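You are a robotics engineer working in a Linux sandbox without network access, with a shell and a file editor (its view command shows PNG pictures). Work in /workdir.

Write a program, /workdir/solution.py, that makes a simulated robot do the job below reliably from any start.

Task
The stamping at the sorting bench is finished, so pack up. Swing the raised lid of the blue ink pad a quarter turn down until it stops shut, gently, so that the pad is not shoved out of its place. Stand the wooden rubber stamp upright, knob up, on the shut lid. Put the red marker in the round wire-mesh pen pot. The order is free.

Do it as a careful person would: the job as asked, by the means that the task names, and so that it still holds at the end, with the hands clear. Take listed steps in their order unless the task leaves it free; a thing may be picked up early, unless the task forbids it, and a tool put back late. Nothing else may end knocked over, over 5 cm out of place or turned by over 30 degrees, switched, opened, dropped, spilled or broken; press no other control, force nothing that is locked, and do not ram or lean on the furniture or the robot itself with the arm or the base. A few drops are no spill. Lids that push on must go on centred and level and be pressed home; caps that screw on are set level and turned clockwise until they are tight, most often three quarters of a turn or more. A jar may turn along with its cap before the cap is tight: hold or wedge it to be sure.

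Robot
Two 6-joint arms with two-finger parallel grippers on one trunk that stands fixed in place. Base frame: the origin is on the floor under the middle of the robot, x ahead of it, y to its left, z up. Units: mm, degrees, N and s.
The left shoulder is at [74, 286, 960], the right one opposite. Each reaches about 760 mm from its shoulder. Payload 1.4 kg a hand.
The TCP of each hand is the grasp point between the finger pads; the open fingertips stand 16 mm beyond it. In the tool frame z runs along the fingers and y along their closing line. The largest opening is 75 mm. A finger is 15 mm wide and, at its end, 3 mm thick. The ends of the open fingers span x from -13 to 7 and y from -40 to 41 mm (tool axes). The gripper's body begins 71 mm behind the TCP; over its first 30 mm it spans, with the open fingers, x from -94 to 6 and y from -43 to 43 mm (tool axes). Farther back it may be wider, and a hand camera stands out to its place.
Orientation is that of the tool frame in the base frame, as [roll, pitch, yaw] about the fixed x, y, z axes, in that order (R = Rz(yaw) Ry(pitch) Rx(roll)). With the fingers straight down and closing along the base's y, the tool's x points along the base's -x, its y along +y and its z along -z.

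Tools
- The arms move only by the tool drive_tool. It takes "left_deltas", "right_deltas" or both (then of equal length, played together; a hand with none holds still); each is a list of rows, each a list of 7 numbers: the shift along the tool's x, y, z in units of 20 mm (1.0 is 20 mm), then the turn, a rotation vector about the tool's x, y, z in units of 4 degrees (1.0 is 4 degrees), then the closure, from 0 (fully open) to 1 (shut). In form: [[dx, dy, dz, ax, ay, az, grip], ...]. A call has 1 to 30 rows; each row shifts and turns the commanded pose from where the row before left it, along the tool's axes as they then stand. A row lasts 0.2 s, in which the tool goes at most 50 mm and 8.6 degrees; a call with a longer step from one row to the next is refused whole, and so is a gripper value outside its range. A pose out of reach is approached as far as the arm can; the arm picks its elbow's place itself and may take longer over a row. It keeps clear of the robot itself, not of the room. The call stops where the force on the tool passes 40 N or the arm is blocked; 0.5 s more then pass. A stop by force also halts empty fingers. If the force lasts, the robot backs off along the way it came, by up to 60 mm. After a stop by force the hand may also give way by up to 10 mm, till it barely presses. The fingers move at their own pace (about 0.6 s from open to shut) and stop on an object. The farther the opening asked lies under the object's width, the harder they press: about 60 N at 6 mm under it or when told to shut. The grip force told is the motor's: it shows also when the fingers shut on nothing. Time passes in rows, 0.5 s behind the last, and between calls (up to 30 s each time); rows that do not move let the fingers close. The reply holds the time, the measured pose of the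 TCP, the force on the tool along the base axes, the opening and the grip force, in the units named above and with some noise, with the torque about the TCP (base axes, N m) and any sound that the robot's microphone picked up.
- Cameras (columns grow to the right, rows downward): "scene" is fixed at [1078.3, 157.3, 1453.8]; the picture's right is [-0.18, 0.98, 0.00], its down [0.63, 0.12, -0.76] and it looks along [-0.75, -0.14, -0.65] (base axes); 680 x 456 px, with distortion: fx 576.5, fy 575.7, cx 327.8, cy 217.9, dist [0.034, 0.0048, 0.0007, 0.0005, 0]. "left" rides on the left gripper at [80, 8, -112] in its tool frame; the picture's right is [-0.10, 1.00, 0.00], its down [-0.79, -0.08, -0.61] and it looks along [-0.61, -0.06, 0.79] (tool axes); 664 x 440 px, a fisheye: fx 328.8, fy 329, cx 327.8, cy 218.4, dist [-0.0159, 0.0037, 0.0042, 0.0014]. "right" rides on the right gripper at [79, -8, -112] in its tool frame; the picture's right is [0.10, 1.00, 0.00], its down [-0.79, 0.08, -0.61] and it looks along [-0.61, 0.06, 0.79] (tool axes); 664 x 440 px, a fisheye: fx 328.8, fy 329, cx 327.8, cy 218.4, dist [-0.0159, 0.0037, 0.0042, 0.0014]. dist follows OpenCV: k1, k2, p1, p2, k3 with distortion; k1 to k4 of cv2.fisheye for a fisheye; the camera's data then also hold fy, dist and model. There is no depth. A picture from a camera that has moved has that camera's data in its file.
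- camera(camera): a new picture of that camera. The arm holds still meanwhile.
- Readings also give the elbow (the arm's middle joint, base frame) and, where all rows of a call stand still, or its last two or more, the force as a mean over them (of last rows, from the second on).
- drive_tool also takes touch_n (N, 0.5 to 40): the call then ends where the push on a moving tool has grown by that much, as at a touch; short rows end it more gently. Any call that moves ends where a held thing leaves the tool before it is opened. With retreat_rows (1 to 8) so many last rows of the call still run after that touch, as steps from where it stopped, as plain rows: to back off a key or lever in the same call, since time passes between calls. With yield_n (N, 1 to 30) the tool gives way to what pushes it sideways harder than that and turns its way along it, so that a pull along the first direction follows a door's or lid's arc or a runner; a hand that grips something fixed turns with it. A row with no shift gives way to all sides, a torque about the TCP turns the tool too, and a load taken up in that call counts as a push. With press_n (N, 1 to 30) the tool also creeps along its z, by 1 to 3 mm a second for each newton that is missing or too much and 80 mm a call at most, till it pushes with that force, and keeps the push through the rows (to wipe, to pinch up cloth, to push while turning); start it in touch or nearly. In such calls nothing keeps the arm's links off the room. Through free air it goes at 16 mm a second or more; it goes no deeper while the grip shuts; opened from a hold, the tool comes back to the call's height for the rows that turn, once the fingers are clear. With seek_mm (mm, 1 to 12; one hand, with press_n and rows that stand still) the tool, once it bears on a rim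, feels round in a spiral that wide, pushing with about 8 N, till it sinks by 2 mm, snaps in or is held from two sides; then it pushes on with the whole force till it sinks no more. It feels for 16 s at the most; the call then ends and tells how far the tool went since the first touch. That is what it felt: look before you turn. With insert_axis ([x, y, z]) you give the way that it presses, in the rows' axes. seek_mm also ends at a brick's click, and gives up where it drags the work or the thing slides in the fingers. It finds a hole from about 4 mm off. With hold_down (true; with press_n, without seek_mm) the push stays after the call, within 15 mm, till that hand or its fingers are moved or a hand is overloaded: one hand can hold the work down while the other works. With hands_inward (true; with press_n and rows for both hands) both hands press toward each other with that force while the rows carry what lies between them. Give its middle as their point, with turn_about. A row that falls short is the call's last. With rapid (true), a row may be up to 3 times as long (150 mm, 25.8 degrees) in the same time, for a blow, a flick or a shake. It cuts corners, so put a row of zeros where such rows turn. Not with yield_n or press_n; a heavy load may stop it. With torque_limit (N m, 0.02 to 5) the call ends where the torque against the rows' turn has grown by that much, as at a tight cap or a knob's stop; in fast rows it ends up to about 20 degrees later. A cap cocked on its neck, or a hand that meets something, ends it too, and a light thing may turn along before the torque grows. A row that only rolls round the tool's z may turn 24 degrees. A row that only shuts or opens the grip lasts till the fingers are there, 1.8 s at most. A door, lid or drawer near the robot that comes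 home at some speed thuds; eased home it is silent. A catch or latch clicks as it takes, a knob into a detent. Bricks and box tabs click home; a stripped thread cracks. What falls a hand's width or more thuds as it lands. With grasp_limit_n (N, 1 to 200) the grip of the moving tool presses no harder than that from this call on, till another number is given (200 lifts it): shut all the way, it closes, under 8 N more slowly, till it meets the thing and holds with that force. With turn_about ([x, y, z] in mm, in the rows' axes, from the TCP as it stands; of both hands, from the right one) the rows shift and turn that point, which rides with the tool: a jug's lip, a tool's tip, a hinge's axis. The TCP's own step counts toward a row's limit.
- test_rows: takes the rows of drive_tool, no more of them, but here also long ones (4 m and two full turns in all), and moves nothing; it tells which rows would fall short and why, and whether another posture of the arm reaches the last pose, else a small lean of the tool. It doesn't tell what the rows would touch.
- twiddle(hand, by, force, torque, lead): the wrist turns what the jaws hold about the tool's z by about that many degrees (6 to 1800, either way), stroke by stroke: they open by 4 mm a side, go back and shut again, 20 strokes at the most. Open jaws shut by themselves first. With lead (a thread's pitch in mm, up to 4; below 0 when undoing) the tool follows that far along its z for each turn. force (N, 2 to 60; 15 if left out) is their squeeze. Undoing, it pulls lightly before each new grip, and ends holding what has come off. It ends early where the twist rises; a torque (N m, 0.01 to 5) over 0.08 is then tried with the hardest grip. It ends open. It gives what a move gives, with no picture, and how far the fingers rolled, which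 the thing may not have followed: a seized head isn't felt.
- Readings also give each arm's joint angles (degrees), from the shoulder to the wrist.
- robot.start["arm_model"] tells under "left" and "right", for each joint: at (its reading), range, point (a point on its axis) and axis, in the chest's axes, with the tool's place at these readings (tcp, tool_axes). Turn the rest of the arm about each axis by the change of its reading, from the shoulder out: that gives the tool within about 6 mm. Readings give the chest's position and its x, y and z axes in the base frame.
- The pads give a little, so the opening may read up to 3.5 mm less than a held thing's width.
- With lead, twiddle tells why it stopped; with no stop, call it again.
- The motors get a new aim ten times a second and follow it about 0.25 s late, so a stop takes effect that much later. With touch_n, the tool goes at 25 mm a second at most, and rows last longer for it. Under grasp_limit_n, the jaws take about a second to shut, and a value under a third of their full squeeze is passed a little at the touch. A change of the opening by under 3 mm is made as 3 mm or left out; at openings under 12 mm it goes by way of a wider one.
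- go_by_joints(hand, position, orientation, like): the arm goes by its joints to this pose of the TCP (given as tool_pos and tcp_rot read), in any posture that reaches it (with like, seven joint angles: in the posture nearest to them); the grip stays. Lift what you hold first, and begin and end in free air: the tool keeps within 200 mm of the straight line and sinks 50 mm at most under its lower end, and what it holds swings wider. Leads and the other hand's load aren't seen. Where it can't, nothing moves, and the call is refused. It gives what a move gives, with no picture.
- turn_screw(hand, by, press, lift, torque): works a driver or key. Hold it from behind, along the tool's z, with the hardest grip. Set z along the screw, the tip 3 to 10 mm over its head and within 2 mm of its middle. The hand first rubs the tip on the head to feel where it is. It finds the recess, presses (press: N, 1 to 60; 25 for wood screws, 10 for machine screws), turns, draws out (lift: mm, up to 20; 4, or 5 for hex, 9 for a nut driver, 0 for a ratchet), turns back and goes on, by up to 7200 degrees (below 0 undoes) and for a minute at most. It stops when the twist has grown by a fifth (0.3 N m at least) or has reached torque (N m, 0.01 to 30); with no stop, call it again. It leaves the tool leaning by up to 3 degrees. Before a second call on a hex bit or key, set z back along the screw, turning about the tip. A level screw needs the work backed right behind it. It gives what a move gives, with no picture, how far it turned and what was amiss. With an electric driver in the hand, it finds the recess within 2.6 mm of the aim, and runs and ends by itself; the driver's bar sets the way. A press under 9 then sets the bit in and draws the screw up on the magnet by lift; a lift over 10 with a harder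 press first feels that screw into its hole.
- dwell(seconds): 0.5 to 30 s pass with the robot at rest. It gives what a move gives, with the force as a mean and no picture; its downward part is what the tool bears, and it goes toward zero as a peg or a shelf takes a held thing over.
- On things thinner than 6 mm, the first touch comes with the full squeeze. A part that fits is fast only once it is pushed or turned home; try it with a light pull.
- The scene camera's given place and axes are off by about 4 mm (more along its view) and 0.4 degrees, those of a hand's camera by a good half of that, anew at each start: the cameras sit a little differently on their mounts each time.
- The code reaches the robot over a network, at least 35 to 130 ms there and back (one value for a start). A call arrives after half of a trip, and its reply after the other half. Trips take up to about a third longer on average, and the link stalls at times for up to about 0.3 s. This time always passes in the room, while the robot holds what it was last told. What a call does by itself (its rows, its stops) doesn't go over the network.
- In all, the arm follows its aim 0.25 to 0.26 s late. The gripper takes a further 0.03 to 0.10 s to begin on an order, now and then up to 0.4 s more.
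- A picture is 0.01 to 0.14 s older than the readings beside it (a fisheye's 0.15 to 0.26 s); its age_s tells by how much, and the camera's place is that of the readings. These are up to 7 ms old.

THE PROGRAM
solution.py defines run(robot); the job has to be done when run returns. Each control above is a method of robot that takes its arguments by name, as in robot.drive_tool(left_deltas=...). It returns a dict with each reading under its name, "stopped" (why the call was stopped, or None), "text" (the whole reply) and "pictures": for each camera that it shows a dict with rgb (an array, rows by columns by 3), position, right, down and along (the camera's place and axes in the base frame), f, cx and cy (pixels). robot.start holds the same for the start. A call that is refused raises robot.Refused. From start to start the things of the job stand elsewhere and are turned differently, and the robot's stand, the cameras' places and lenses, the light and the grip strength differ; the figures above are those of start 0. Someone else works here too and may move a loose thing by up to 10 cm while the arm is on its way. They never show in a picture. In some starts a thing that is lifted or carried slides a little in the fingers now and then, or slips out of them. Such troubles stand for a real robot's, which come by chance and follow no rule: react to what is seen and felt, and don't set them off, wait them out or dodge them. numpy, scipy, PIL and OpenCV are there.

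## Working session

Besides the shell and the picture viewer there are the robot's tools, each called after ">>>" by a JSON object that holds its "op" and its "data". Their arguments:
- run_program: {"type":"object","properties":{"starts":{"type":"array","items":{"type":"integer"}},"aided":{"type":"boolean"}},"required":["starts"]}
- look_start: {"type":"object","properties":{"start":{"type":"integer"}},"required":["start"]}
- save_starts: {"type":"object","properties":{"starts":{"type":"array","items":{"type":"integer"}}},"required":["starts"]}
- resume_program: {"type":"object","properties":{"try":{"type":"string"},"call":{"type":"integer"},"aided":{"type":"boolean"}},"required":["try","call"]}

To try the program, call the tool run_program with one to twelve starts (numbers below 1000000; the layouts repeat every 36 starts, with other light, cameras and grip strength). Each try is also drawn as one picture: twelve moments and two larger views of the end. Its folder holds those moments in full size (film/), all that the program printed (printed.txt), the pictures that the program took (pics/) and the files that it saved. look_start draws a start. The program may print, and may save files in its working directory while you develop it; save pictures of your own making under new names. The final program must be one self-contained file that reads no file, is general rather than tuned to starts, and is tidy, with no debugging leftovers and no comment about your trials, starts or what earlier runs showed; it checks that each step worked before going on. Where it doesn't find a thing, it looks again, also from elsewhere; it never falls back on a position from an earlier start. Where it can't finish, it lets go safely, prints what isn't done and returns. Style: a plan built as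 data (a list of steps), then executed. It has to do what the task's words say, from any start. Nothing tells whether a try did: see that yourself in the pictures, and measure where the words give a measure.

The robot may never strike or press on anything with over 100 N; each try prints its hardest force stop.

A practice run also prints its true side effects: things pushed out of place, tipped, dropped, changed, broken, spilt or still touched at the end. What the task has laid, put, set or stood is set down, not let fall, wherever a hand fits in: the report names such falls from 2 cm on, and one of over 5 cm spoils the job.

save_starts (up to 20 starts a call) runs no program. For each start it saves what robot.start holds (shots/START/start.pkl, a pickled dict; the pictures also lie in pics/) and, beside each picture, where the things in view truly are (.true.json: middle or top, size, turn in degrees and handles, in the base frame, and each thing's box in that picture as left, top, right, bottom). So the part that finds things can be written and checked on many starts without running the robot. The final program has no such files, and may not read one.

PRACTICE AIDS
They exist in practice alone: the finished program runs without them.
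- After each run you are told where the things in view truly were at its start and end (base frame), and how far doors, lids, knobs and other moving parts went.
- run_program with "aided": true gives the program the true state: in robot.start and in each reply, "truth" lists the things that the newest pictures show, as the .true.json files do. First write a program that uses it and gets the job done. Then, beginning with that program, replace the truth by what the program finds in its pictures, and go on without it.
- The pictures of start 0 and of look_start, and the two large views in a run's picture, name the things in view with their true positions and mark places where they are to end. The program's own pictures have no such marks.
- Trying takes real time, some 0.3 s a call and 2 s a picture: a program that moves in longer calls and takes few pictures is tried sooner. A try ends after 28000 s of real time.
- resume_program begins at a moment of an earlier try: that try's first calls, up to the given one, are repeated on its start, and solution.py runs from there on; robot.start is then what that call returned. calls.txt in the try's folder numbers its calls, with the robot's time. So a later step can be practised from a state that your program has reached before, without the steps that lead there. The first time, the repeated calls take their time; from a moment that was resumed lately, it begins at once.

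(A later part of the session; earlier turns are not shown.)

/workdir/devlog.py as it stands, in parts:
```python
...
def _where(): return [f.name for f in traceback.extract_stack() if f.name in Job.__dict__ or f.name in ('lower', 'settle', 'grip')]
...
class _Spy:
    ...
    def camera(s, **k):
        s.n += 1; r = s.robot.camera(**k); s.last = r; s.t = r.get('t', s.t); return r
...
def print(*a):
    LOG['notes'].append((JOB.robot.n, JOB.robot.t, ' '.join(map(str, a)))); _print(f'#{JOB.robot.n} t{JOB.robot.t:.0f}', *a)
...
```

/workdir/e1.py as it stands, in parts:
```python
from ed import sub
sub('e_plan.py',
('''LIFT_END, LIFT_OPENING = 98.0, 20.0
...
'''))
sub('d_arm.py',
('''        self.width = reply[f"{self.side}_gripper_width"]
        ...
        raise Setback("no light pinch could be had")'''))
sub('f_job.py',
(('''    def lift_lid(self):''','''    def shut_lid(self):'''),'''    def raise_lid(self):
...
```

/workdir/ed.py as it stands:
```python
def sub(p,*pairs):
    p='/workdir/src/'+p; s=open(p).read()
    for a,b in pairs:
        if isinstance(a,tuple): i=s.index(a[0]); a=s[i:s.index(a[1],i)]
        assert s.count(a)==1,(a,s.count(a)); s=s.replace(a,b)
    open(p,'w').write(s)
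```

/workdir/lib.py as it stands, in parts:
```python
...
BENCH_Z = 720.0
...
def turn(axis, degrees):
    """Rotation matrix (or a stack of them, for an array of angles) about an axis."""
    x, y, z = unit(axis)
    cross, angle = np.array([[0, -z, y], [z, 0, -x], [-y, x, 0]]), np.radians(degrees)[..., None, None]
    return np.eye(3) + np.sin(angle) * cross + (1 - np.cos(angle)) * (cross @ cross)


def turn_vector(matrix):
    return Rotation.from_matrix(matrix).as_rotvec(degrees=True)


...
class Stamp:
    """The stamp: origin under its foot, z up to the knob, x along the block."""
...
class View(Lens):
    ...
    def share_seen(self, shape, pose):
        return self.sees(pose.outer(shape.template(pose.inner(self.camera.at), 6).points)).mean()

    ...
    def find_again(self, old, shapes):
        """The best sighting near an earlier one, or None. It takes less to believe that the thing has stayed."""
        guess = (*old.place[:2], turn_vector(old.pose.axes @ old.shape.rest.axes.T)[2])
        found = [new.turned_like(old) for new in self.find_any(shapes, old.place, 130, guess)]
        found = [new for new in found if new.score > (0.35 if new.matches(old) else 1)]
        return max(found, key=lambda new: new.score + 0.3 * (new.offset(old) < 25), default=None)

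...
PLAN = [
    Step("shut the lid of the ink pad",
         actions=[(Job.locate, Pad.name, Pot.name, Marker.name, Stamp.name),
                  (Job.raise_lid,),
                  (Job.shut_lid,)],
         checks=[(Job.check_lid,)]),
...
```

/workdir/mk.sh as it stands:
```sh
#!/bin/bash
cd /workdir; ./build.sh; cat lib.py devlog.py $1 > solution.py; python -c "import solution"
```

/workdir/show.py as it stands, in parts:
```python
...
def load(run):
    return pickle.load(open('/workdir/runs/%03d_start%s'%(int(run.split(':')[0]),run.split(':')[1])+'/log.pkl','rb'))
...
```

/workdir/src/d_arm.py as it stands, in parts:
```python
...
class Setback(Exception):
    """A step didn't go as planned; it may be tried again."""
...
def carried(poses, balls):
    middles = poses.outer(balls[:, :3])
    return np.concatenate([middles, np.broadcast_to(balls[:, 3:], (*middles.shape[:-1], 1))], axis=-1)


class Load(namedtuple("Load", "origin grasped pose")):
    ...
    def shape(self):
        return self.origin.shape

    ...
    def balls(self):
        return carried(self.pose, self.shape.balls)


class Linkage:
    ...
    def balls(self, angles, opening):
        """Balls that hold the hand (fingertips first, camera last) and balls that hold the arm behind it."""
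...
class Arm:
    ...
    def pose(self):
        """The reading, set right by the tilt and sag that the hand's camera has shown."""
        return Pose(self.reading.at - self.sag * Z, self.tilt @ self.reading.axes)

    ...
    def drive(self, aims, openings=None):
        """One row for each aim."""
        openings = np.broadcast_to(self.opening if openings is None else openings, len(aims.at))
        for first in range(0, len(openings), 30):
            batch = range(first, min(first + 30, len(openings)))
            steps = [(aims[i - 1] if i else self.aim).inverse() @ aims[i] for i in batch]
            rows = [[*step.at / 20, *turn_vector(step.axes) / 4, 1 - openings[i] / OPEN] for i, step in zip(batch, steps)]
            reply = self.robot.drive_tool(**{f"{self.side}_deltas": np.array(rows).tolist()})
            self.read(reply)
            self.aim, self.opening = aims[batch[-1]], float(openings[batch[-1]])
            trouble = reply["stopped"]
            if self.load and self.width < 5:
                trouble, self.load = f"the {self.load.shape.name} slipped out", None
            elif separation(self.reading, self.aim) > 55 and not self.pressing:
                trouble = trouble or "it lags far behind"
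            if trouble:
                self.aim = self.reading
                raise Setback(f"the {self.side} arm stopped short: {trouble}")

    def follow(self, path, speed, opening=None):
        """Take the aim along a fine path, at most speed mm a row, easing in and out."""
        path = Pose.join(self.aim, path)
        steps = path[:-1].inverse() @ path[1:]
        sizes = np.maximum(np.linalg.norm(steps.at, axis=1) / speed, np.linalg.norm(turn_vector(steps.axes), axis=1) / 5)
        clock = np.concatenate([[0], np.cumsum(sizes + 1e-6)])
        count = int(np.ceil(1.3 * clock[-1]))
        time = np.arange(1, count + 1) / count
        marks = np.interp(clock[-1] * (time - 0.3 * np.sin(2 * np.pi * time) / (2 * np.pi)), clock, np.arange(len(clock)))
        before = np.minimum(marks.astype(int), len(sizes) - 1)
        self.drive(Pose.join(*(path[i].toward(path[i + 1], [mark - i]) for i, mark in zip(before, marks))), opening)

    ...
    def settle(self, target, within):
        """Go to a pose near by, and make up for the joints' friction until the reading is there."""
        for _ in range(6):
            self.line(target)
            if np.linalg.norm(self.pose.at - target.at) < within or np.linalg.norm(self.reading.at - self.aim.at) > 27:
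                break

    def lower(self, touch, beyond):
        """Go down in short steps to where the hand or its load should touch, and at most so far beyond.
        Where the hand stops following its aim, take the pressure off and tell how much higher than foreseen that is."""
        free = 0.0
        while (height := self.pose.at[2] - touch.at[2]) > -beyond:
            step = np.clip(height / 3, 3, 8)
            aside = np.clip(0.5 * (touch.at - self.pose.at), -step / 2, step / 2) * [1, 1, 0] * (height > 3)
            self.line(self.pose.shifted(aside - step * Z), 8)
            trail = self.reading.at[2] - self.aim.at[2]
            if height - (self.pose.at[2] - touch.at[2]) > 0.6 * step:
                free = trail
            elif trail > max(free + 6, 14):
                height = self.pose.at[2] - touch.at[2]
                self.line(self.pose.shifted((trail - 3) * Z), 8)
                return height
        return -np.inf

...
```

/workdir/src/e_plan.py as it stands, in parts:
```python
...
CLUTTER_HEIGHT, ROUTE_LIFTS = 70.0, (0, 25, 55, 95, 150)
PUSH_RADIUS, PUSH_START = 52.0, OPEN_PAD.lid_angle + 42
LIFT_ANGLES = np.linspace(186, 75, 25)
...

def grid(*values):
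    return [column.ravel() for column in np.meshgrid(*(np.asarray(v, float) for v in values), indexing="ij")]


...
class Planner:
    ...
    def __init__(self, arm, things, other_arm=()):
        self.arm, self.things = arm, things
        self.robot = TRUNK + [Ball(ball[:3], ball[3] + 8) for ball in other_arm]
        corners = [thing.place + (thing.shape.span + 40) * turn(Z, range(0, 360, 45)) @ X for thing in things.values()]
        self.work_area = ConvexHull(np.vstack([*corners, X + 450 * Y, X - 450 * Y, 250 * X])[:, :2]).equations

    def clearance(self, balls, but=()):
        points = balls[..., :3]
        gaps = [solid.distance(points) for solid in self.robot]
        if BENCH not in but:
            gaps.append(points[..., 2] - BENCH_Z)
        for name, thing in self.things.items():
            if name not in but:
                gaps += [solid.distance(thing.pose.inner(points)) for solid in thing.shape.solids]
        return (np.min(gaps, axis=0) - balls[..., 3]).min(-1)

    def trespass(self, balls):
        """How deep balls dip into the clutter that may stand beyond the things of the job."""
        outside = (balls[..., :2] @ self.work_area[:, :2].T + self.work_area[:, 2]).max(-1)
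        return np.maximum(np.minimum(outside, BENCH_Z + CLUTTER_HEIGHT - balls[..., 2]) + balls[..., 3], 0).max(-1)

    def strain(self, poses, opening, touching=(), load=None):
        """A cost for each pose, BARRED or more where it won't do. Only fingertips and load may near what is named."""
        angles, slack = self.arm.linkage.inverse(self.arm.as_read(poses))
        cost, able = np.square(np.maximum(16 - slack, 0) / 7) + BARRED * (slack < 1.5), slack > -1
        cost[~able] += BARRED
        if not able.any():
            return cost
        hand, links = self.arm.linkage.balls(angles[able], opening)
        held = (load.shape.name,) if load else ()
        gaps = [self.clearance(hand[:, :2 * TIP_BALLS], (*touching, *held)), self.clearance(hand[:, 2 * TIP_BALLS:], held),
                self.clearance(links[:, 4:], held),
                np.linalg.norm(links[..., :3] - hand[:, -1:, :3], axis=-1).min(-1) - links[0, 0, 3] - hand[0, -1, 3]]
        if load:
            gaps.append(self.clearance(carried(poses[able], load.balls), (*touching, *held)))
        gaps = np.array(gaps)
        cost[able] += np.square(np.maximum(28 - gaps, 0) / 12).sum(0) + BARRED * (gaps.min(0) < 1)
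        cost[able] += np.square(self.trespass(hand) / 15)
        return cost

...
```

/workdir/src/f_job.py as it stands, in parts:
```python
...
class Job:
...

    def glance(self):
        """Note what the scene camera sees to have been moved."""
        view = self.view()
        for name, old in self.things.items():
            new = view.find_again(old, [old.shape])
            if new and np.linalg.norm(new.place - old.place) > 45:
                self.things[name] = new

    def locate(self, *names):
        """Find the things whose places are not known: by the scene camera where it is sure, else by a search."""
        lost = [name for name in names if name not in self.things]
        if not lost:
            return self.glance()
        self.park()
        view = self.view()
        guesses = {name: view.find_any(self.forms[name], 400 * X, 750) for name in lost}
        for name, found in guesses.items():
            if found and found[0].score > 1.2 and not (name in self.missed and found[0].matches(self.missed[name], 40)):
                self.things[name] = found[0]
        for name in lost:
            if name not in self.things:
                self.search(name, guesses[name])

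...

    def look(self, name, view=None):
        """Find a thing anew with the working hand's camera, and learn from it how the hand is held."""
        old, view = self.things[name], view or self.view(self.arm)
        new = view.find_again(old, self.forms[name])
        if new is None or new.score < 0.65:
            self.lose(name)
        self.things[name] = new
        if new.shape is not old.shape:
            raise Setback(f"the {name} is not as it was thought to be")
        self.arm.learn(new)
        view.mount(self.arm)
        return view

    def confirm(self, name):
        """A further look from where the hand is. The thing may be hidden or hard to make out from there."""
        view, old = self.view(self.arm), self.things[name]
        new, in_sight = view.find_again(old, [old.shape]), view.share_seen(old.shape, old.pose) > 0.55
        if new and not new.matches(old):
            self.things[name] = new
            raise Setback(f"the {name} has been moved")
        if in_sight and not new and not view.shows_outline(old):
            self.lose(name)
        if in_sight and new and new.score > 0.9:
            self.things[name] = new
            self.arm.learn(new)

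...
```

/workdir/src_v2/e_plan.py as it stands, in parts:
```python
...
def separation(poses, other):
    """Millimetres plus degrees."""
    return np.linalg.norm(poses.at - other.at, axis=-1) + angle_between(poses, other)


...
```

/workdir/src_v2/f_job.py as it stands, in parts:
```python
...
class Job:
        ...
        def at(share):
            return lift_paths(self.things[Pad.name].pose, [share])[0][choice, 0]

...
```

```bash
cd /workdir; export OMP_NUM_THREADS=1 OPENBLAS_NUM_THREADS=1; cat > v/e.py <<'E'
import sys; sys.path.insert(0,'/workdir')
from ed import sub
sub('d_arm.py',
 (('            trouble = reply["stopped"]\n', '    def follow'), '''            trouble = reply["stopped"]
            if trouble:
                self.aim = self.reading
            elif separation(self.reading, self.aim) > 50 and not self.pressing:
                trouble, self.pressing = "it lags far behind", True
            if self.load and self.width < 5:
                trouble, self.load = f"the {self.load.shape.name} slipped out", None
            if trouble:
                raise Setback(f"the {self.side} arm stopped short: {trouble}")

'''),
 (('            if np.linalg.norm(self.pose.at - target.at) < within or', '    def lower'), '''            if self.reading.at[2] - self.aim.at[2] > 24:
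                self.pressing = True
                raise Setback(f"the {self.side} hand has come down on something")
            if np.linalg.norm(self.pose.at - target.at) < within or np.linalg.norm(self.reading.at - self.aim.at) > 27:
                break

'''))
sub('e_plan.py',
 (('        corners = [thing.place', '    def clearance'), '''        seen = [*things.values(), arm.load.origin] if arm.load else things.values()
        corners = np.vstack([thing.place + (thing.shape.span + 40) * turn(Z, range(0, 360, 45)) @ X for thing in seen])
        self.among_things = Area(corners)
        self.uncluttered = Area(np.vstack([corners, X + 450 * Y, X - 450 * Y, 250 * X]))

'''),
 (('        outside = (balls', '    def strain'), '''        depths = np.minimum(self.uncluttered.beyond(balls), BENCH_Z + CLUTTER_HEIGHT - balls[..., 2])
        return np.maximum(depths + balls[..., 3], 0).max(-1)

'''),
 ('''            gaps.append(self.clearance(carried(poses[able], load.balls), (*touching, *held)))
''', '''            burden = carried(poses[able], load.balls)
            gaps.append(self.clearance(burden, (*touching, *held)))
            cost[able] += np.square(np.maximum(self.among_things.beyond(burden.mean(1)) + 30, 0) / 30)
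'''),
 ('def grid(*values):', '''class Area:
    """The convex hull of points, seen from above."""

    def __init__(self, points):
        self.edges = ConvexHull(points[:, :2]).equations

    def beyond(self, points):
        return (points[..., :2] @ self.edges[:, :2].T + self.edges[:, 2]).max(-1)


def grid(*values):'''))
sub('f_job.py',
 (('    def glance(self):', '    def locate'), '''    def glance(self, but=None):
        """Note which things the scene camera plainly sees to have been moved, and tell their names."""
        view, moved = self.view(), []
        for name, old in self.things.items():
            new = name != but and view.find_again(old, [old.shape])
            if new and np.linalg.norm(new.place - old.place) > 35:
                if view.share_seen(old.shape, old.pose) > 0.7 or view.share_seen(new.shape, new.pose) > 0.9:
                    self.things[name] = new
                    moved.append(name)
        return moved

'''),
 ('''        if not lost:
            return self.glance()
''', '''        if not lost:
            self.glance()
            return
'''),
 ('''    def look(self, name, view=None):
        """Find a thing anew with the working hand's camera, and learn from it how the hand is held."""
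        old, view = self.things[name], view or self.view(self.arm)
''', '''    def look(self, name):
        """Find a thing anew with the working hand's camera, and learn from it how the hand is held."""
        self.glance(but=name)
        old, view = self.things[name], self.view(self.arm)
'''),
 ('''        view, old = self.view(self.arm), self.things[name]
        new, in_sight''', '''        if moved := self.glance(but=name):
            raise Setback(f"the {moved[0]} has been moved")
        view, old = self.view(self.arm), self.things[name]
        new, in_sight'''),
 ("        if in_sight and new and new.score > 0.9:\n", "        if in_sight and new and new.score > 0.9 + np.linalg.norm(turn_vector(new.tilt)) / 8:\n"))
E
python v/e.py; ./build.sh; python t_plan.py "range(36)" | cut -c1-200
```

```text
0: push 0.8 0.3 | marker 1.5 1007.7 [31,56,82,16,105,27] tilt 30 > [27,44,104,51,148,-68] tilt 60 gc0.0 |  stamp inf 1.0 [6,58,64,46,74,-52] tilt 20 > [19,35,103,21,90,0] tilt 20 gc0.0 0.7s
1: push 0.8 1.0 | marker 1.5 7.1 [35,62,69,24,107,32] tilt 30 > [-18,39,113,34,30,84] tilt 60 gc0.0 |  stamp 2.7 1.3 [9,34,109,34,70,-80] tilt 20 > [23,56,65,39,94,10] tilt 20 gc0.0 0.7s
2: push 1017.4 0.9 | marker 1.5 3.2 [31,56,82,16,105,27] tilt 30 > [-13,36,118,23,30,94] tilt 60 gc0.0 |  stamp inf 2.1 [6,39,105,41,130,97] tilt 40 > [27,59,67,15,101,14] tilt 40 gc0.0 0.3s
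3: push 0.3 0.3 | marker 1.5 1006.3 [32,38,118,-2,105,28] tilt 30 > [-16,51,88,43,30,88] tilt 60 gc0.0 |  stamp 1.1 0.9 [37,43,93,44,90,52] tilt 0 > [31,59,60,61,90,91] tilt 0 gc0.0 0.8s
4: push 1.8 0.2 | marker 1.5 1005.6 [38,42,109,4,108,34] tilt 30 > [-17,46,99,39,30,86] tilt 60 gc0.0 |  stamp 2.3 1.4 [15,20,134,27,90,-90] tilt 0 > [19,46,85,50,90,24] tilt 0 gc0.0 0.8s
5: push 0.5 0.3 | marker 2.2 1007.2 [34,48,97,10,106,30] tilt 30 > [-4,65,61,53,30,81] tilt 60 gc0.4 |  stamp 1.7 1.7 [29,28,120,15,80,-29] tilt 20 > [28,62,54,49,77,-40] tilt 20 gc0.8 0.7s
6: push 5.3 0.3 | marker 1.5 3.5 [38,42,109,4,108,34] tilt 30 > [-6,48,94,48,31,78] tilt 60 gc0.0 |  stamp 2.5 0.8 [14,32,113,35,90,-91] tilt 0 > [31,57,63,60,90,-39] tilt 0 gc0.0 0.5s
7: push 2.1 0.2 | marker 1.8 2.7 [46,45,108,-3,118,39] tilt 40 > [6,48,86,39,40,99] tilt 50 gc0.0 |  stamp 1.9 1.0 [33,26,124,30,90,-72] tilt 0 > [28,45,85,49,90,-20] tilt 0 gc0.0 0.3s
8: push 2.9 0.6 | marker 1.4 2.2 [34,48,97,10,106,30] tilt 30 > [-9,38,116,42,31,72] tilt 60 gc0.0 |  stamp 3.8 0.9 [12,23,129,29,90,-78] tilt 0 > [15,60,57,63,90,-60] tilt 0 gc0.2 0.4s
9: push 0.5 0.5 | marker 1.5 9.0 [32,38,118,-2,105,28] tilt 30 > [-27,38,116,46,32,67] tilt 60 gc0.0 |  stamp 1.6 1.5 [21,26,124,30,90,6] tilt 0 > [29,61,56,63,90,-66] tilt 0 gc0.2 0.5s
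10: push 4.3 0.5 | marker 3.7 5.9 [39,71,53,22,114,32] tilt 40 > [-7,34,110,27,41,102] tilt 50 gc0.0 |  stamp 4.9 1.1 [6,27,126,-1,78,-21] tilt 30 > [12,59,61,35,71,-36] tilt 30 gc0.0 0.3s
11: push 0.7 0.2 | marker 1.5 1006.7 [31,56,82,16,105,27] tilt 30 > [-27,42,108,49,32,68] tilt 60 gc0.0 |  stamp inf 1.5 [4,41,97,42,90,-71] tilt 0 > [26,61,56,63,90,-43] tilt 0 gc0.7 0.3s
12: push 8.2 0.5 | marker 1.4 2.2 [35,62,69,24,107,32] tilt 30 > [2,41,109,26,30,95] tilt 60 gc0.0 |  stamp inf 1.8 [-18,40,100,33,61,-76] tilt 30 > [17,64,52,37,76,-26] tilt 30 gc0.2 0.2s
13: push 6688.0 1.0 | marker inf 1.5 [6,27,136,0,109,48] tilt 25 > [9,54,80,51,33,79] tilt 57 gc0.4 |  stamp inf 1.4 [-79,15,141,24,90,71] tilt 0 > [-47,15,136,30,90,20] tilt 0 gc0.0 0.4s
14: push 6688.0 0.3 | marker 4.3 4.2 [45,61,71,26,111,41] tilt 30 > [35,55,77,39,30,100] tilt 60 gc0.0 |  stamp 2230.3 1.1 [25,36,106,38,90,-34] tilt 0 > [10,62,55,64,90,-61] tilt 0 gc0.2 0.3s
15: push 6688.0 0.1 | marker inf 1.5 [11,33,125,8,111,53] tilt 25 > [16,61,66,48,33,91] tilt 57 gc0.4 |  stamp inf 1.1 [-30,19,135,26,90,-75] tilt 0 > [-16,28,115,37,90,6] tilt 0 gc0.0 0.4s
16: push 1.8 0.3 | marker 1.4 3.1 [31,56,82,16,105,27] tilt 30 > [-9,48,95,52,31,73] tilt 60 gc0.0 |  stamp 3.4 0.8 [5,29,119,14,82,-24] tilt 20 > [19,61,56,43,89,-2] tilt 20 gc0.0 0.2s
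17: push 0.6 0.3 | marker 1.8 1012.2 [28,44,106,4,104,25] tilt 30 > [23,51,89,28,149,-104] tilt 60 gc0.0 |  stamp 1.3 0.5 [38,47,86,47,90,53] tilt 0 > [20,56,66,58,90,37] tilt 0 gc0.0 0.4s
18: push 3.6 0.2 | marker 1.4 1.5 [43,47,98,12,110,39] tilt 30 > [-3,31,129,26,30,84] tilt 60 gc0.0 |  stamp 3.5 0.6 [-5,26,124,30,90,-5] tilt 0 > [16,43,89,48,90,28] tilt 0 gc0.0 0.4s
19: push 0.8 0.3 | marker 1.4 1.8 [34,48,97,10,106,30] tilt 30 > [-4,31,129,28,30,81] tilt 60 gc0.0 |  stamp 3.6 0.7 [-11,22,130,28,90,94] tilt 0 > [16,53,71,56,90,94] tilt 0 gc0.0 0.3s
20: push 2231.8 0.2 | marker inf 1.2 [6,27,136,0,109,48] tilt 25 > [11,59,77,53,25,80] tilt 65 gc0.0 |  stamp inf 1.2 [-56,17,138,25,90,-71] tilt 0 > [-35,19,129,32,90,28] tilt 0 gc0.0 0.2s
21: push 1.1 0.5 | marker 1.5 1008.6 [31,56,82,16,105,27] tilt 30 > [21,47,96,47,149,-79] tilt 60 gc0.0 |  stamp inf 1.6 [8,41,100,9,94,7] tilt 30 > [25,63,54,34,81,-16] tilt 30 gc0.2 0.2s
22: push 5.9 0.7 | marker 1.5 1009.3 [28,44,106,4,104,25] tilt 30 > [-16,47,96,39,30,88] tilt 60 gc0.0 |  stamp 1.7 1.7 [28,31,116,17,64,-59] tilt 30 > [34,58,64,33,107,31] tilt 30 gc0.0 0.4s
23: push 5048.1 1.5 | marker 1.4 1.7 [35,62,69,24,107,32] tilt 30 > [4,39,113,22,30,98] tilt 60 gc0.0 |  stamp 10.5 0.7 [6,33,111,36,90,-39] tilt 0 > [12,60,58,62,90,-54] tilt 0 gc0.0 0.2s
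24: push 1.2 1.1 | marker 1.5 1014.3 [28,65,62,26,104,25] tilt 30 > [-22,47,97,47,31,77] tilt 60 gc0.0 |  stamp 1.9 0.8 [14,32,114,14,90,-1] tilt 20 > [22,60,58,44,97,20] tilt 20 gc0.0 0.1s
25: push 1041.2 0.5 | marker 1.5 1006.1 [32,38,118,-2,105,28] tilt 30 > [-22,51,89,51,31,77] tilt 60 gc0.0 |  stamp 4.9 1.4 [2,18,136,26,90,62] tilt 0 > [10,57,64,59,90,92] tilt 0 gc0.7 0.5s
26: push 3.2 0.3 | marker 7.5 inf [30,64,62,50,92,29] tilt 5 > [15,41,116,27,22,91] tilt 68 gc1.7 |  stamp 1.5 1.3 [16,26,123,31,90,76] tilt 0 > [27,57,63,60,90,96] tilt 0 gc0.2 0.2s
27: push 0.9 0.3 | marker 1.9 3.4 [39,54,85,17,108,35] tilt 30 > [1,46,98,34,30,92] tilt 60 gc0.0 |  stamp 2.1 1.6 [20,22,130,16,74,-53] tilt 20 > [20,61,55,54,72,-61] tilt 20 gc0.7 0.5s
28: push 6470.3 1.0 | marker 1.9 1006.6 [34,65,60,33,104,32] tilt 25 > [30,63,63,50,147,-89] tilt 57 gc0.4 |  stamp 2232.7 1.1 [15,43,97,14,104,26] tilt 30 > [5,62,56,32,94,6] tilt 30 gc0.0 0.3s
29: push 1.7 0.3 | marker 3.2 7.9 [37,44,110,-8,113,30] tilt 40 > [-1,52,76,53,40,89] tilt 50 gc0.0 |  stamp 4.0 1.1 [20,32,113,35,90,5] tilt 0 > [14,47,82,51,90,-69] tilt 0 gc0.0 0.2s
30: push 1.2 2.8 | marker 3.0 4.0 [31,57,76,34,98,30] tilt 15 > [-3,44,108,34,24,83] tilt 66 gc0.4 |  stamp 1.8 1.8 [39,28,121,13,98,23] tilt 20 > [22,64,50,46,88,-5] tilt 20 gc0.0 0.5s
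31: push 6064.3 0.9 | marker 1.6 1006.1 [34,48,97,10,106,30] tilt 30 > [25,40,110,22,150,-99] tilt 60 gc0.0 |  stamp 4.1 1.0 [10,31,115,34,90,-35] tilt 0 > [16,59,60,61,90,-84] tilt 0 gc0.0 0.4s
32: push 1.2 0.7 | marker 1.5 1006.1 [34,48,97,10,106,30] tilt 30 > [-12,44,102,29,30,96] tilt 60 gc0.0 |  stamp 4.3 1.5 [-13,12,147,4,65,-54] tilt 30 > [26,62,56,43,114,49] tilt 30 gc0.0 0.4s
33: push 1.5 0.3 | marker 1.4 6.9 [39,54,86,17,108,35] tilt 30 > [-2,54,82,47,30,87] tilt 60 gc0.0 |  stamp inf 0.8 [-1,38,102,40,90,-46] tilt 0 > [23,51,75,54,90,11] tilt 0 gc0.0 0.5s
34: push 0.8 0.3 | marker 6.5 inf [23,68,54,53,92,22] tilt 5 > [7,19,151,-19,15,-61] tilt 77 gc1.7 |  stamp 3.2 0.7 [16,44,91,44,90,-59] tilt 0 > [37,57,63,60,90,-13] tilt 0 gc0.0 0.5s
35: push 0.5 1.5 | marker 1.7 1007.4 [32,38,118,-2,105,28] tilt 30 > [-12,42,107,26,30,96] tilt 60 gc0.0 |  stamp 2.7 1.3 [8,40,99,44,70,-97] tilt 20 > [31,57,64,39,91,3] tilt 20 gc0.0 0.5s
```

```bash
cd /workdir; export OMP_NUM_THREADS=1 OPENBLAS_NUM_THREADS=1; cat > v/e.py <<'E'
import sys; sys.path.insert(0,'/workdir')
from ed import sub
sub('e_plan.py',
 (('        corners = np.vstack([thing.place', '    def clearance'), '''        corners = [thing.place + (thing.shape.span + 40) * turn(Z, range(0, 360, 45)) @ X for thing in seen]
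        self.among_things, self.uncluttered = Area(corners or [ROBOT_FRONT]), Area([*corners, ROBOT_FRONT])

'''),
 ("ConvexHull(points[:, :2])", "ConvexHull(np.vstack(points)[:, :2])"),
 ("PUSH_RADIUS, PUSH_START =", "ROBOT_FRONT = np.array([450 * Y, -450 * Y, 250 * X])\nPUSH_RADIUS, PUSH_START ="))
E
python v/e.py; cat > exp13.py <<'E'

# drop the stamp on purpose: (loaded call number, row share)
import random as _r
DROPS = [(2, 0.5), (2, 0.9), (1, 0.9)]
_dt = _Spy.drive_tool
def _drop(s, **k):
    (key, rows), = k.items()
    if JOB.arm.load and JOB.arm.load.shape.name == Stamp.name and DROPS:
        s.loaded = getattr(s, 'loaded', 0) + 1
        if s.loaded == DROPS[0][0] and 'lower' not in _where():
            i = min(int(DROPS.pop(0)[1] * len(rows)), len(rows) - 1); s.loaded = 0
            rows = [list(r) for r in rows]
            for r in rows[i:]: r[6] = 0.45
            _dt(s, **{key: rows}); _dt(s, **{key: [[0] * 6 + [0.45]] * 2})
            r = _dt(s, **{key: [[0] * 6 + [1]] * 4})
            T = {t['name']: t for t in s.robot.camera(camera='scene')['truth']}.get('rubber stamp')
            print('dropped from', JOB.arm.reading.at.round(), T and (T['centre'], T['yaw'], T['tilt']))
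            return r
    else: s.loaded = 0
    return _dt(s, **k)
_Spy.drive_tool = _drop
del PLAN[1]
E
./mk.sh exp13.py
```

```text
(no output)
```

>>> {"op": "run_program", "data": {"starts": [4,5,6,7], "aided": true}}

```text
start 4: the program ran to its end; ended at 363 s after 225 calls; force stops 0; side effects: stamp tipped; picture: runs/040_start4/film.png
truly, at the start (base frame, mm): ink pad lid middle [414.0, -189.0, 764.0], turned to 85.0 degrees (shut 0.0, open 180.0); rubber stamp middle [333.0, -266.0, 759.0], turned 80.0 degrees; ink pad middle [433.0, -155.0, 726.0], turned 150.0 degrees; red marker middle [465.0, 55.0, 727.0], turned -90.0 degrees; pen pot middle [484.0, 246.0, 769.0], turned -96.0 degrees; marker cap middle [531.0, 55.0, 727.0], turned -90.0 degrees
truly, at the end (base frame, mm): ink pad lid middle [433.0, -155.0, 733.0], turned to -0.0 degrees (shut 0.0, open 180.0); rubber stamp middle [321.0, -238.0, 736.0], turned 1.0 degrees; ink pad middle [433.0, -155.0, 726.0], turned 150.0 degrees; red marker middle [465.0, 55.0, 727.0], turned -90.0 degrees; pen pot middle [484.0, 246.0, 769.0], turned -96.0 degrees
truly, parts that move: ink pad lid turns from 0 (shut) to 180 (open) degrees: 85 at the start, -0 to 85 on the way, -0 at the end; large catalogue cover turns from 0 (shut) to 178 (open) degrees: -0 at the start, -0 to -0 on the way, -0 at the end
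#50 t96 dropped from [ 323. -269.  825.] ([365.0, -310.0, 736.0], -172.0, 89)
#50 t96 setback: the right arm stopped short: the rubber stamp slipped out
#54 t104 setback: the stamp is not standing on the lid
#79 t144 setback: the rubber stamp has been moved
#80 t150 setback: the stamp is not standing on the lid
#112 t204 dropped from [ 360. -333.  786.] ([321.0, -238.0, 736.0], 1.0, 89)
#112 t204 setback: the right arm stopped short: the rubber stamp slipped out
#117 t215 setback: the stamp is not standing on the lid
#143 t255 setback: the rubber stamp has been moved
#144 t262 setback: the stamp is not standing on the lid
#169 t286 setback: the rubber stamp has been moved
#170 t292 setback: the stamp is not standing on the lid
#195 t318 setback: the rubber stamp has been moved
#196 t325 setback: the stamp is not standing on the lid
#220 t348 setback: the rubber stamp has been moved
#221 t355 setback: the stamp is not standing on the lid
#223 t363 Not done: stand the stamp on the shut lid.

start 5: the program ran to its end; ended at 495 s after 280 calls; force stops 0; side effects: none; picture: runs/040_start5/film.png
truly, at the start (base frame, mm): ink pad lid middle [490.0, -53.0, 764.0], turned to 85.0 degrees (shut 0.0, open 180.0); rubber stamp middle [374.0, -112.0, 759.0], turned 70.0 degrees; ink pad middle [527.0, -40.0, 726.0], turned 109.0 degrees; red marker middle [515.0, 55.0, 727.0], turned -90.0 degrees; pen pot middle [574.0, 161.0, 769.0], turned 133.0 degrees; marker cap middle [581.0, 55.0, 727.0], turned -90.0 degrees
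truly, at the end (base frame, mm): ink pad lid middle [565.0, -125.0, 733.0], turned to -0.0 degrees (shut 0.0, open 180.0); rubber stamp middle [572.0, -125.0, 775.0], turned 90.0 degrees; ink pad middle [565.0, -125.0, 726.0], turned 92.0 degrees; red marker middle [515.0, 55.0, 727.0], turned -90.0 degrees; pen pot middle [574.0, 161.0, 769.0], turned 133.0 degrees
truly, parts that move: ink pad lid turns from 0 (shut) to 180 (open) degrees: 85 at the start, -0 to 86.2 on the way, -0 at the end
#17 t45 setback: the ink pad has been moved
#21 t57 setback: the lid is not seen to be shut
#71 t141 dropped from [ 373. -117.  828.] ([401.0, -90.0, 759.0], 77.0, 0)
#71 t141 setback: the right arm stopped short: the rubber stamp slipped out
#76 t149 setback: the stamp is not standing on the lid
#97 t190 dropped from [392. -99. 819.] ([516.0, -10.0, 759.0], 74.0, 0)
#97 t190 setback: the right arm stopped short: the rubber stamp slipped out
#102 t199 setback: the stamp is not standing on the lid
#127 t243 dropped from [518. -18. 767.] ([557.0, -27.0, 736.0], 77.0, 89)
#127 t243 setback: the right arm stopped short: the rubber stamp slipped out
#132 t251 setback: the stamp is not standing on the lid
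#227 t408 setback: the stamp is not standing on the lid
#277 t495 All done.

start 6: the program ran to its end; ended at 343 s after 177 calls; force stops 0; side effects: none; picture: runs/040_start6/film.png
truly, at the start (base frame, mm): ink pad lid middle [494.0, -106.0, 764.0], turned to 85.0 degrees (shut 0.0, open 180.0); rubber stamp middle [410.0, -252.0, 759.0], turned 90.0 degrees; ink pad middle [462.0, -84.0, 726.0], turned -125.0 degrees; red marker middle [465.0, 55.0, 727.0], turned -90.0 degrees; pen pot middle [459.0, 165.0, 769.0], turned -129.0 degrees; marker cap middle [531.0, 55.0, 727.0], turned -90.0 degrees
truly, at the end (base frame, mm): ink pad lid middle [463.0, -83.0, 733.0], turned to -0.0 degrees (shut 0.0, open 180.0); rubber stamp middle [468.0, -81.0, 775.0], turned 56.0 degrees; ink pad middle [463.0, -83.0, 726.0], turned -125.0 degrees; red marker middle [465.0, 55.0, 727.0], turned -90.0 degrees; pen pot middle [459.0, 165.0, 769.0], turned -129.0 degrees
truly, parts that move: ink pad lid turns from 0 (shut) to 180 (open) degrees: 85 at the start, -0 to 85 on the way, -0 at the end; large catalogue cover turns from 0 (shut) to 178 (open) degrees: -0 at the start, -0 to -0 on the way, -0 at the end
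#52 t112 dropped from [ 402. -248.  821.] ([375.0, -172.0, 759.0], 75.0, 0)
#52 t112 setback: the right arm stopped short: the rubber stamp slipped out
#57 t125 setback: the stamp is not standing on the lid
#80 t173 dropped from [ 373. -175.  821.] ([411.0, -167.0, 736.0], 55.0, 89)
#80 t173 setback: the right arm stopped short: the rubber stamp slipped out
#85 t184 setback: the stamp is not standing on the lid
#114 t235 dropped from [ 430. -181.  736.] ([357.0, -173.0, 736.0], 12.0, 89)
#114 t235 setback: the right arm stopped short: the rubber stamp slipped out
#119 t247 setback: the stamp is not standing on the lid
#174 t343 All done.

start 7: the program ran to its end; ended at 345 s after 216 calls; force stops 6, the hardest at 51 N; side effects: stamp tipped; picture: runs/040_start7/film.png
truly, at the start (base frame, mm): ink pad lid middle [457.0, -124.0, 764.0], turned to 85.0 degrees (shut 0.0, open 180.0); rubber stamp middle [328.0, -165.0, 759.0], turned 150.0 degrees; ink pad middle [418.0, -126.0, 726.0], turned -87.0 degrees; red marker middle [465.0, 5.0, 727.0], turned -90.0 degrees; pen pot middle [500.0, 90.0, 769.0], turned 180.0 degrees; marker cap middle [531.0, 5.0, 727.0], turned -90.0 degrees
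truly, at the end (base frame, mm): ink pad lid middle [417.0, -177.0, 733.0], turned to -0.0 degrees (shut 0.0, open 180.0); rubber stamp middle [292.0, -221.0, 736.0], turned 145.0 degrees; ink pad middle [417.0, -177.0, 726.0], turned -79.0 degrees; red marker middle [465.0, 5.0, 727.0], turned -90.0 degrees; pen pot middle [500.0, 90.0, 769.0], turned 180.0 degrees
truly, parts that move: ink pad lid turns from 0 (shut) to 180 (open) degrees: 85 at the start, -0 to 86.2 on the way, -0 at the end
#19 t48 setback: the ink pad has been moved
#23 t58 setback: the lid is not seen to be shut
#69 t144 dropped from [ 320. -167.  824.] ([292.0, -221.0, 736.0], 145.0, 89)
#69 t144 setback: the right arm stopped short: the rubber stamp slipped out
#74 t156 setback: the stamp is not standing on the lid
#99 t200 setback: the right arm stopped short: stopped in row 1 (right hand): the force on the tool passed its limit at 50 N (the readings are from after the stop); the commanded pose is now the measured one
#100 t203 setback: the stamp is not standing on the lid
#121 t226 setback: the right arm stopped short: stopped in row 1 (right hand): the force on the tool passed its limit at 43 N (the readings are from after the stop); the commanded pose is now the measured one
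#122 t229 setback: the stamp is not standing on the lid
#144 t253 setback: the right arm stopped short: stopped in row 1 (right hand): the force on the tool passed its limit at 49 N (the readings are from after the stop); the commanded pose is now the measured one
#145 t257 setback: the stamp is not standing on the lid
#167 t280 setback: the right arm stopped short: stopped in row 1 (right hand): the force on the tool passed its limit at 51 N (the readings are from after the stop); the commanded pose is now the measured one
#168 t284 setback: the stamp is not standing on the lid
#190 t308 setback: the right arm stopped short: stopped in row 1 (right hand): the force on the tool passed its limit at 48 N (the readings are from after the stop); the commanded pose is now the measured one
#191 t311 setback: the stamp is not standing on the lid
#213 t335 setback: the right arm stopped short: stopped in row 1 (right hand): the force on the tool passed its limit at 48 N (the readings are from after the stop); the commanded pose is now the measured one
#214 t338 setback: the stamp is not standing on the lid
#215 t345 Not done: stand the stamp on the shut lid.
```

```bash
cd /workdir; ls; wc -l src/*.py; ls runs | tail -8; cat build.sh mk.sh
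```

```text
bench.py
bench2.py
build.sh
bview.py
data.py
dev.py
devlog.py
e1.py
ed.py
exp1.py
exp10.py
exp11.py
exp12.py
exp13.py
exp2.py
exp3.py
exp4.py
exp5.py
exp6.py
exp7.py
exp8.py
exp9.py
f_job_old.py
gal.py
held.py
hist.py
kin0.py
lib.py
mk.sh
pics
rel.py
replay.py
runs
sheet.py
shots
show.py
solution.py
src
src_v1
src_v2
start0
t2.py
t3.py
t4.py
t5.py
t6.py
t7.py
t_b.py
t_c.py
t_col.py
t_col2.py
t_ease.py
t_false.py
t_fing.py
t_fp.py
t_hand.py
t_held.py
t_k.py
t_lift.py
t_lift2.py
t_low.py
t_os.py
t_plan.py
t_plan2.py
t_plan3.py
t_scene.py
t_two.py
v
  102 src/a_head.py
  179 src/b_shapes.py
  285 src/c_view.py
  243 src/d_arm.py
  289 src/e_plan.py
  427 src/f_job.py
 1525 total
039_start31
039_start33
039_start34
039_start35
040_start4
040_start5
040_start6
040_start7
#!/bin/bash
cd /workdir; cat src/[a-z]_*.py > ${1:-lib.py}
#!/bin/bash
cd /workdir; ./build.sh; cat lib.py devlog.py $1 > solution.py; python -c "import solution"
```

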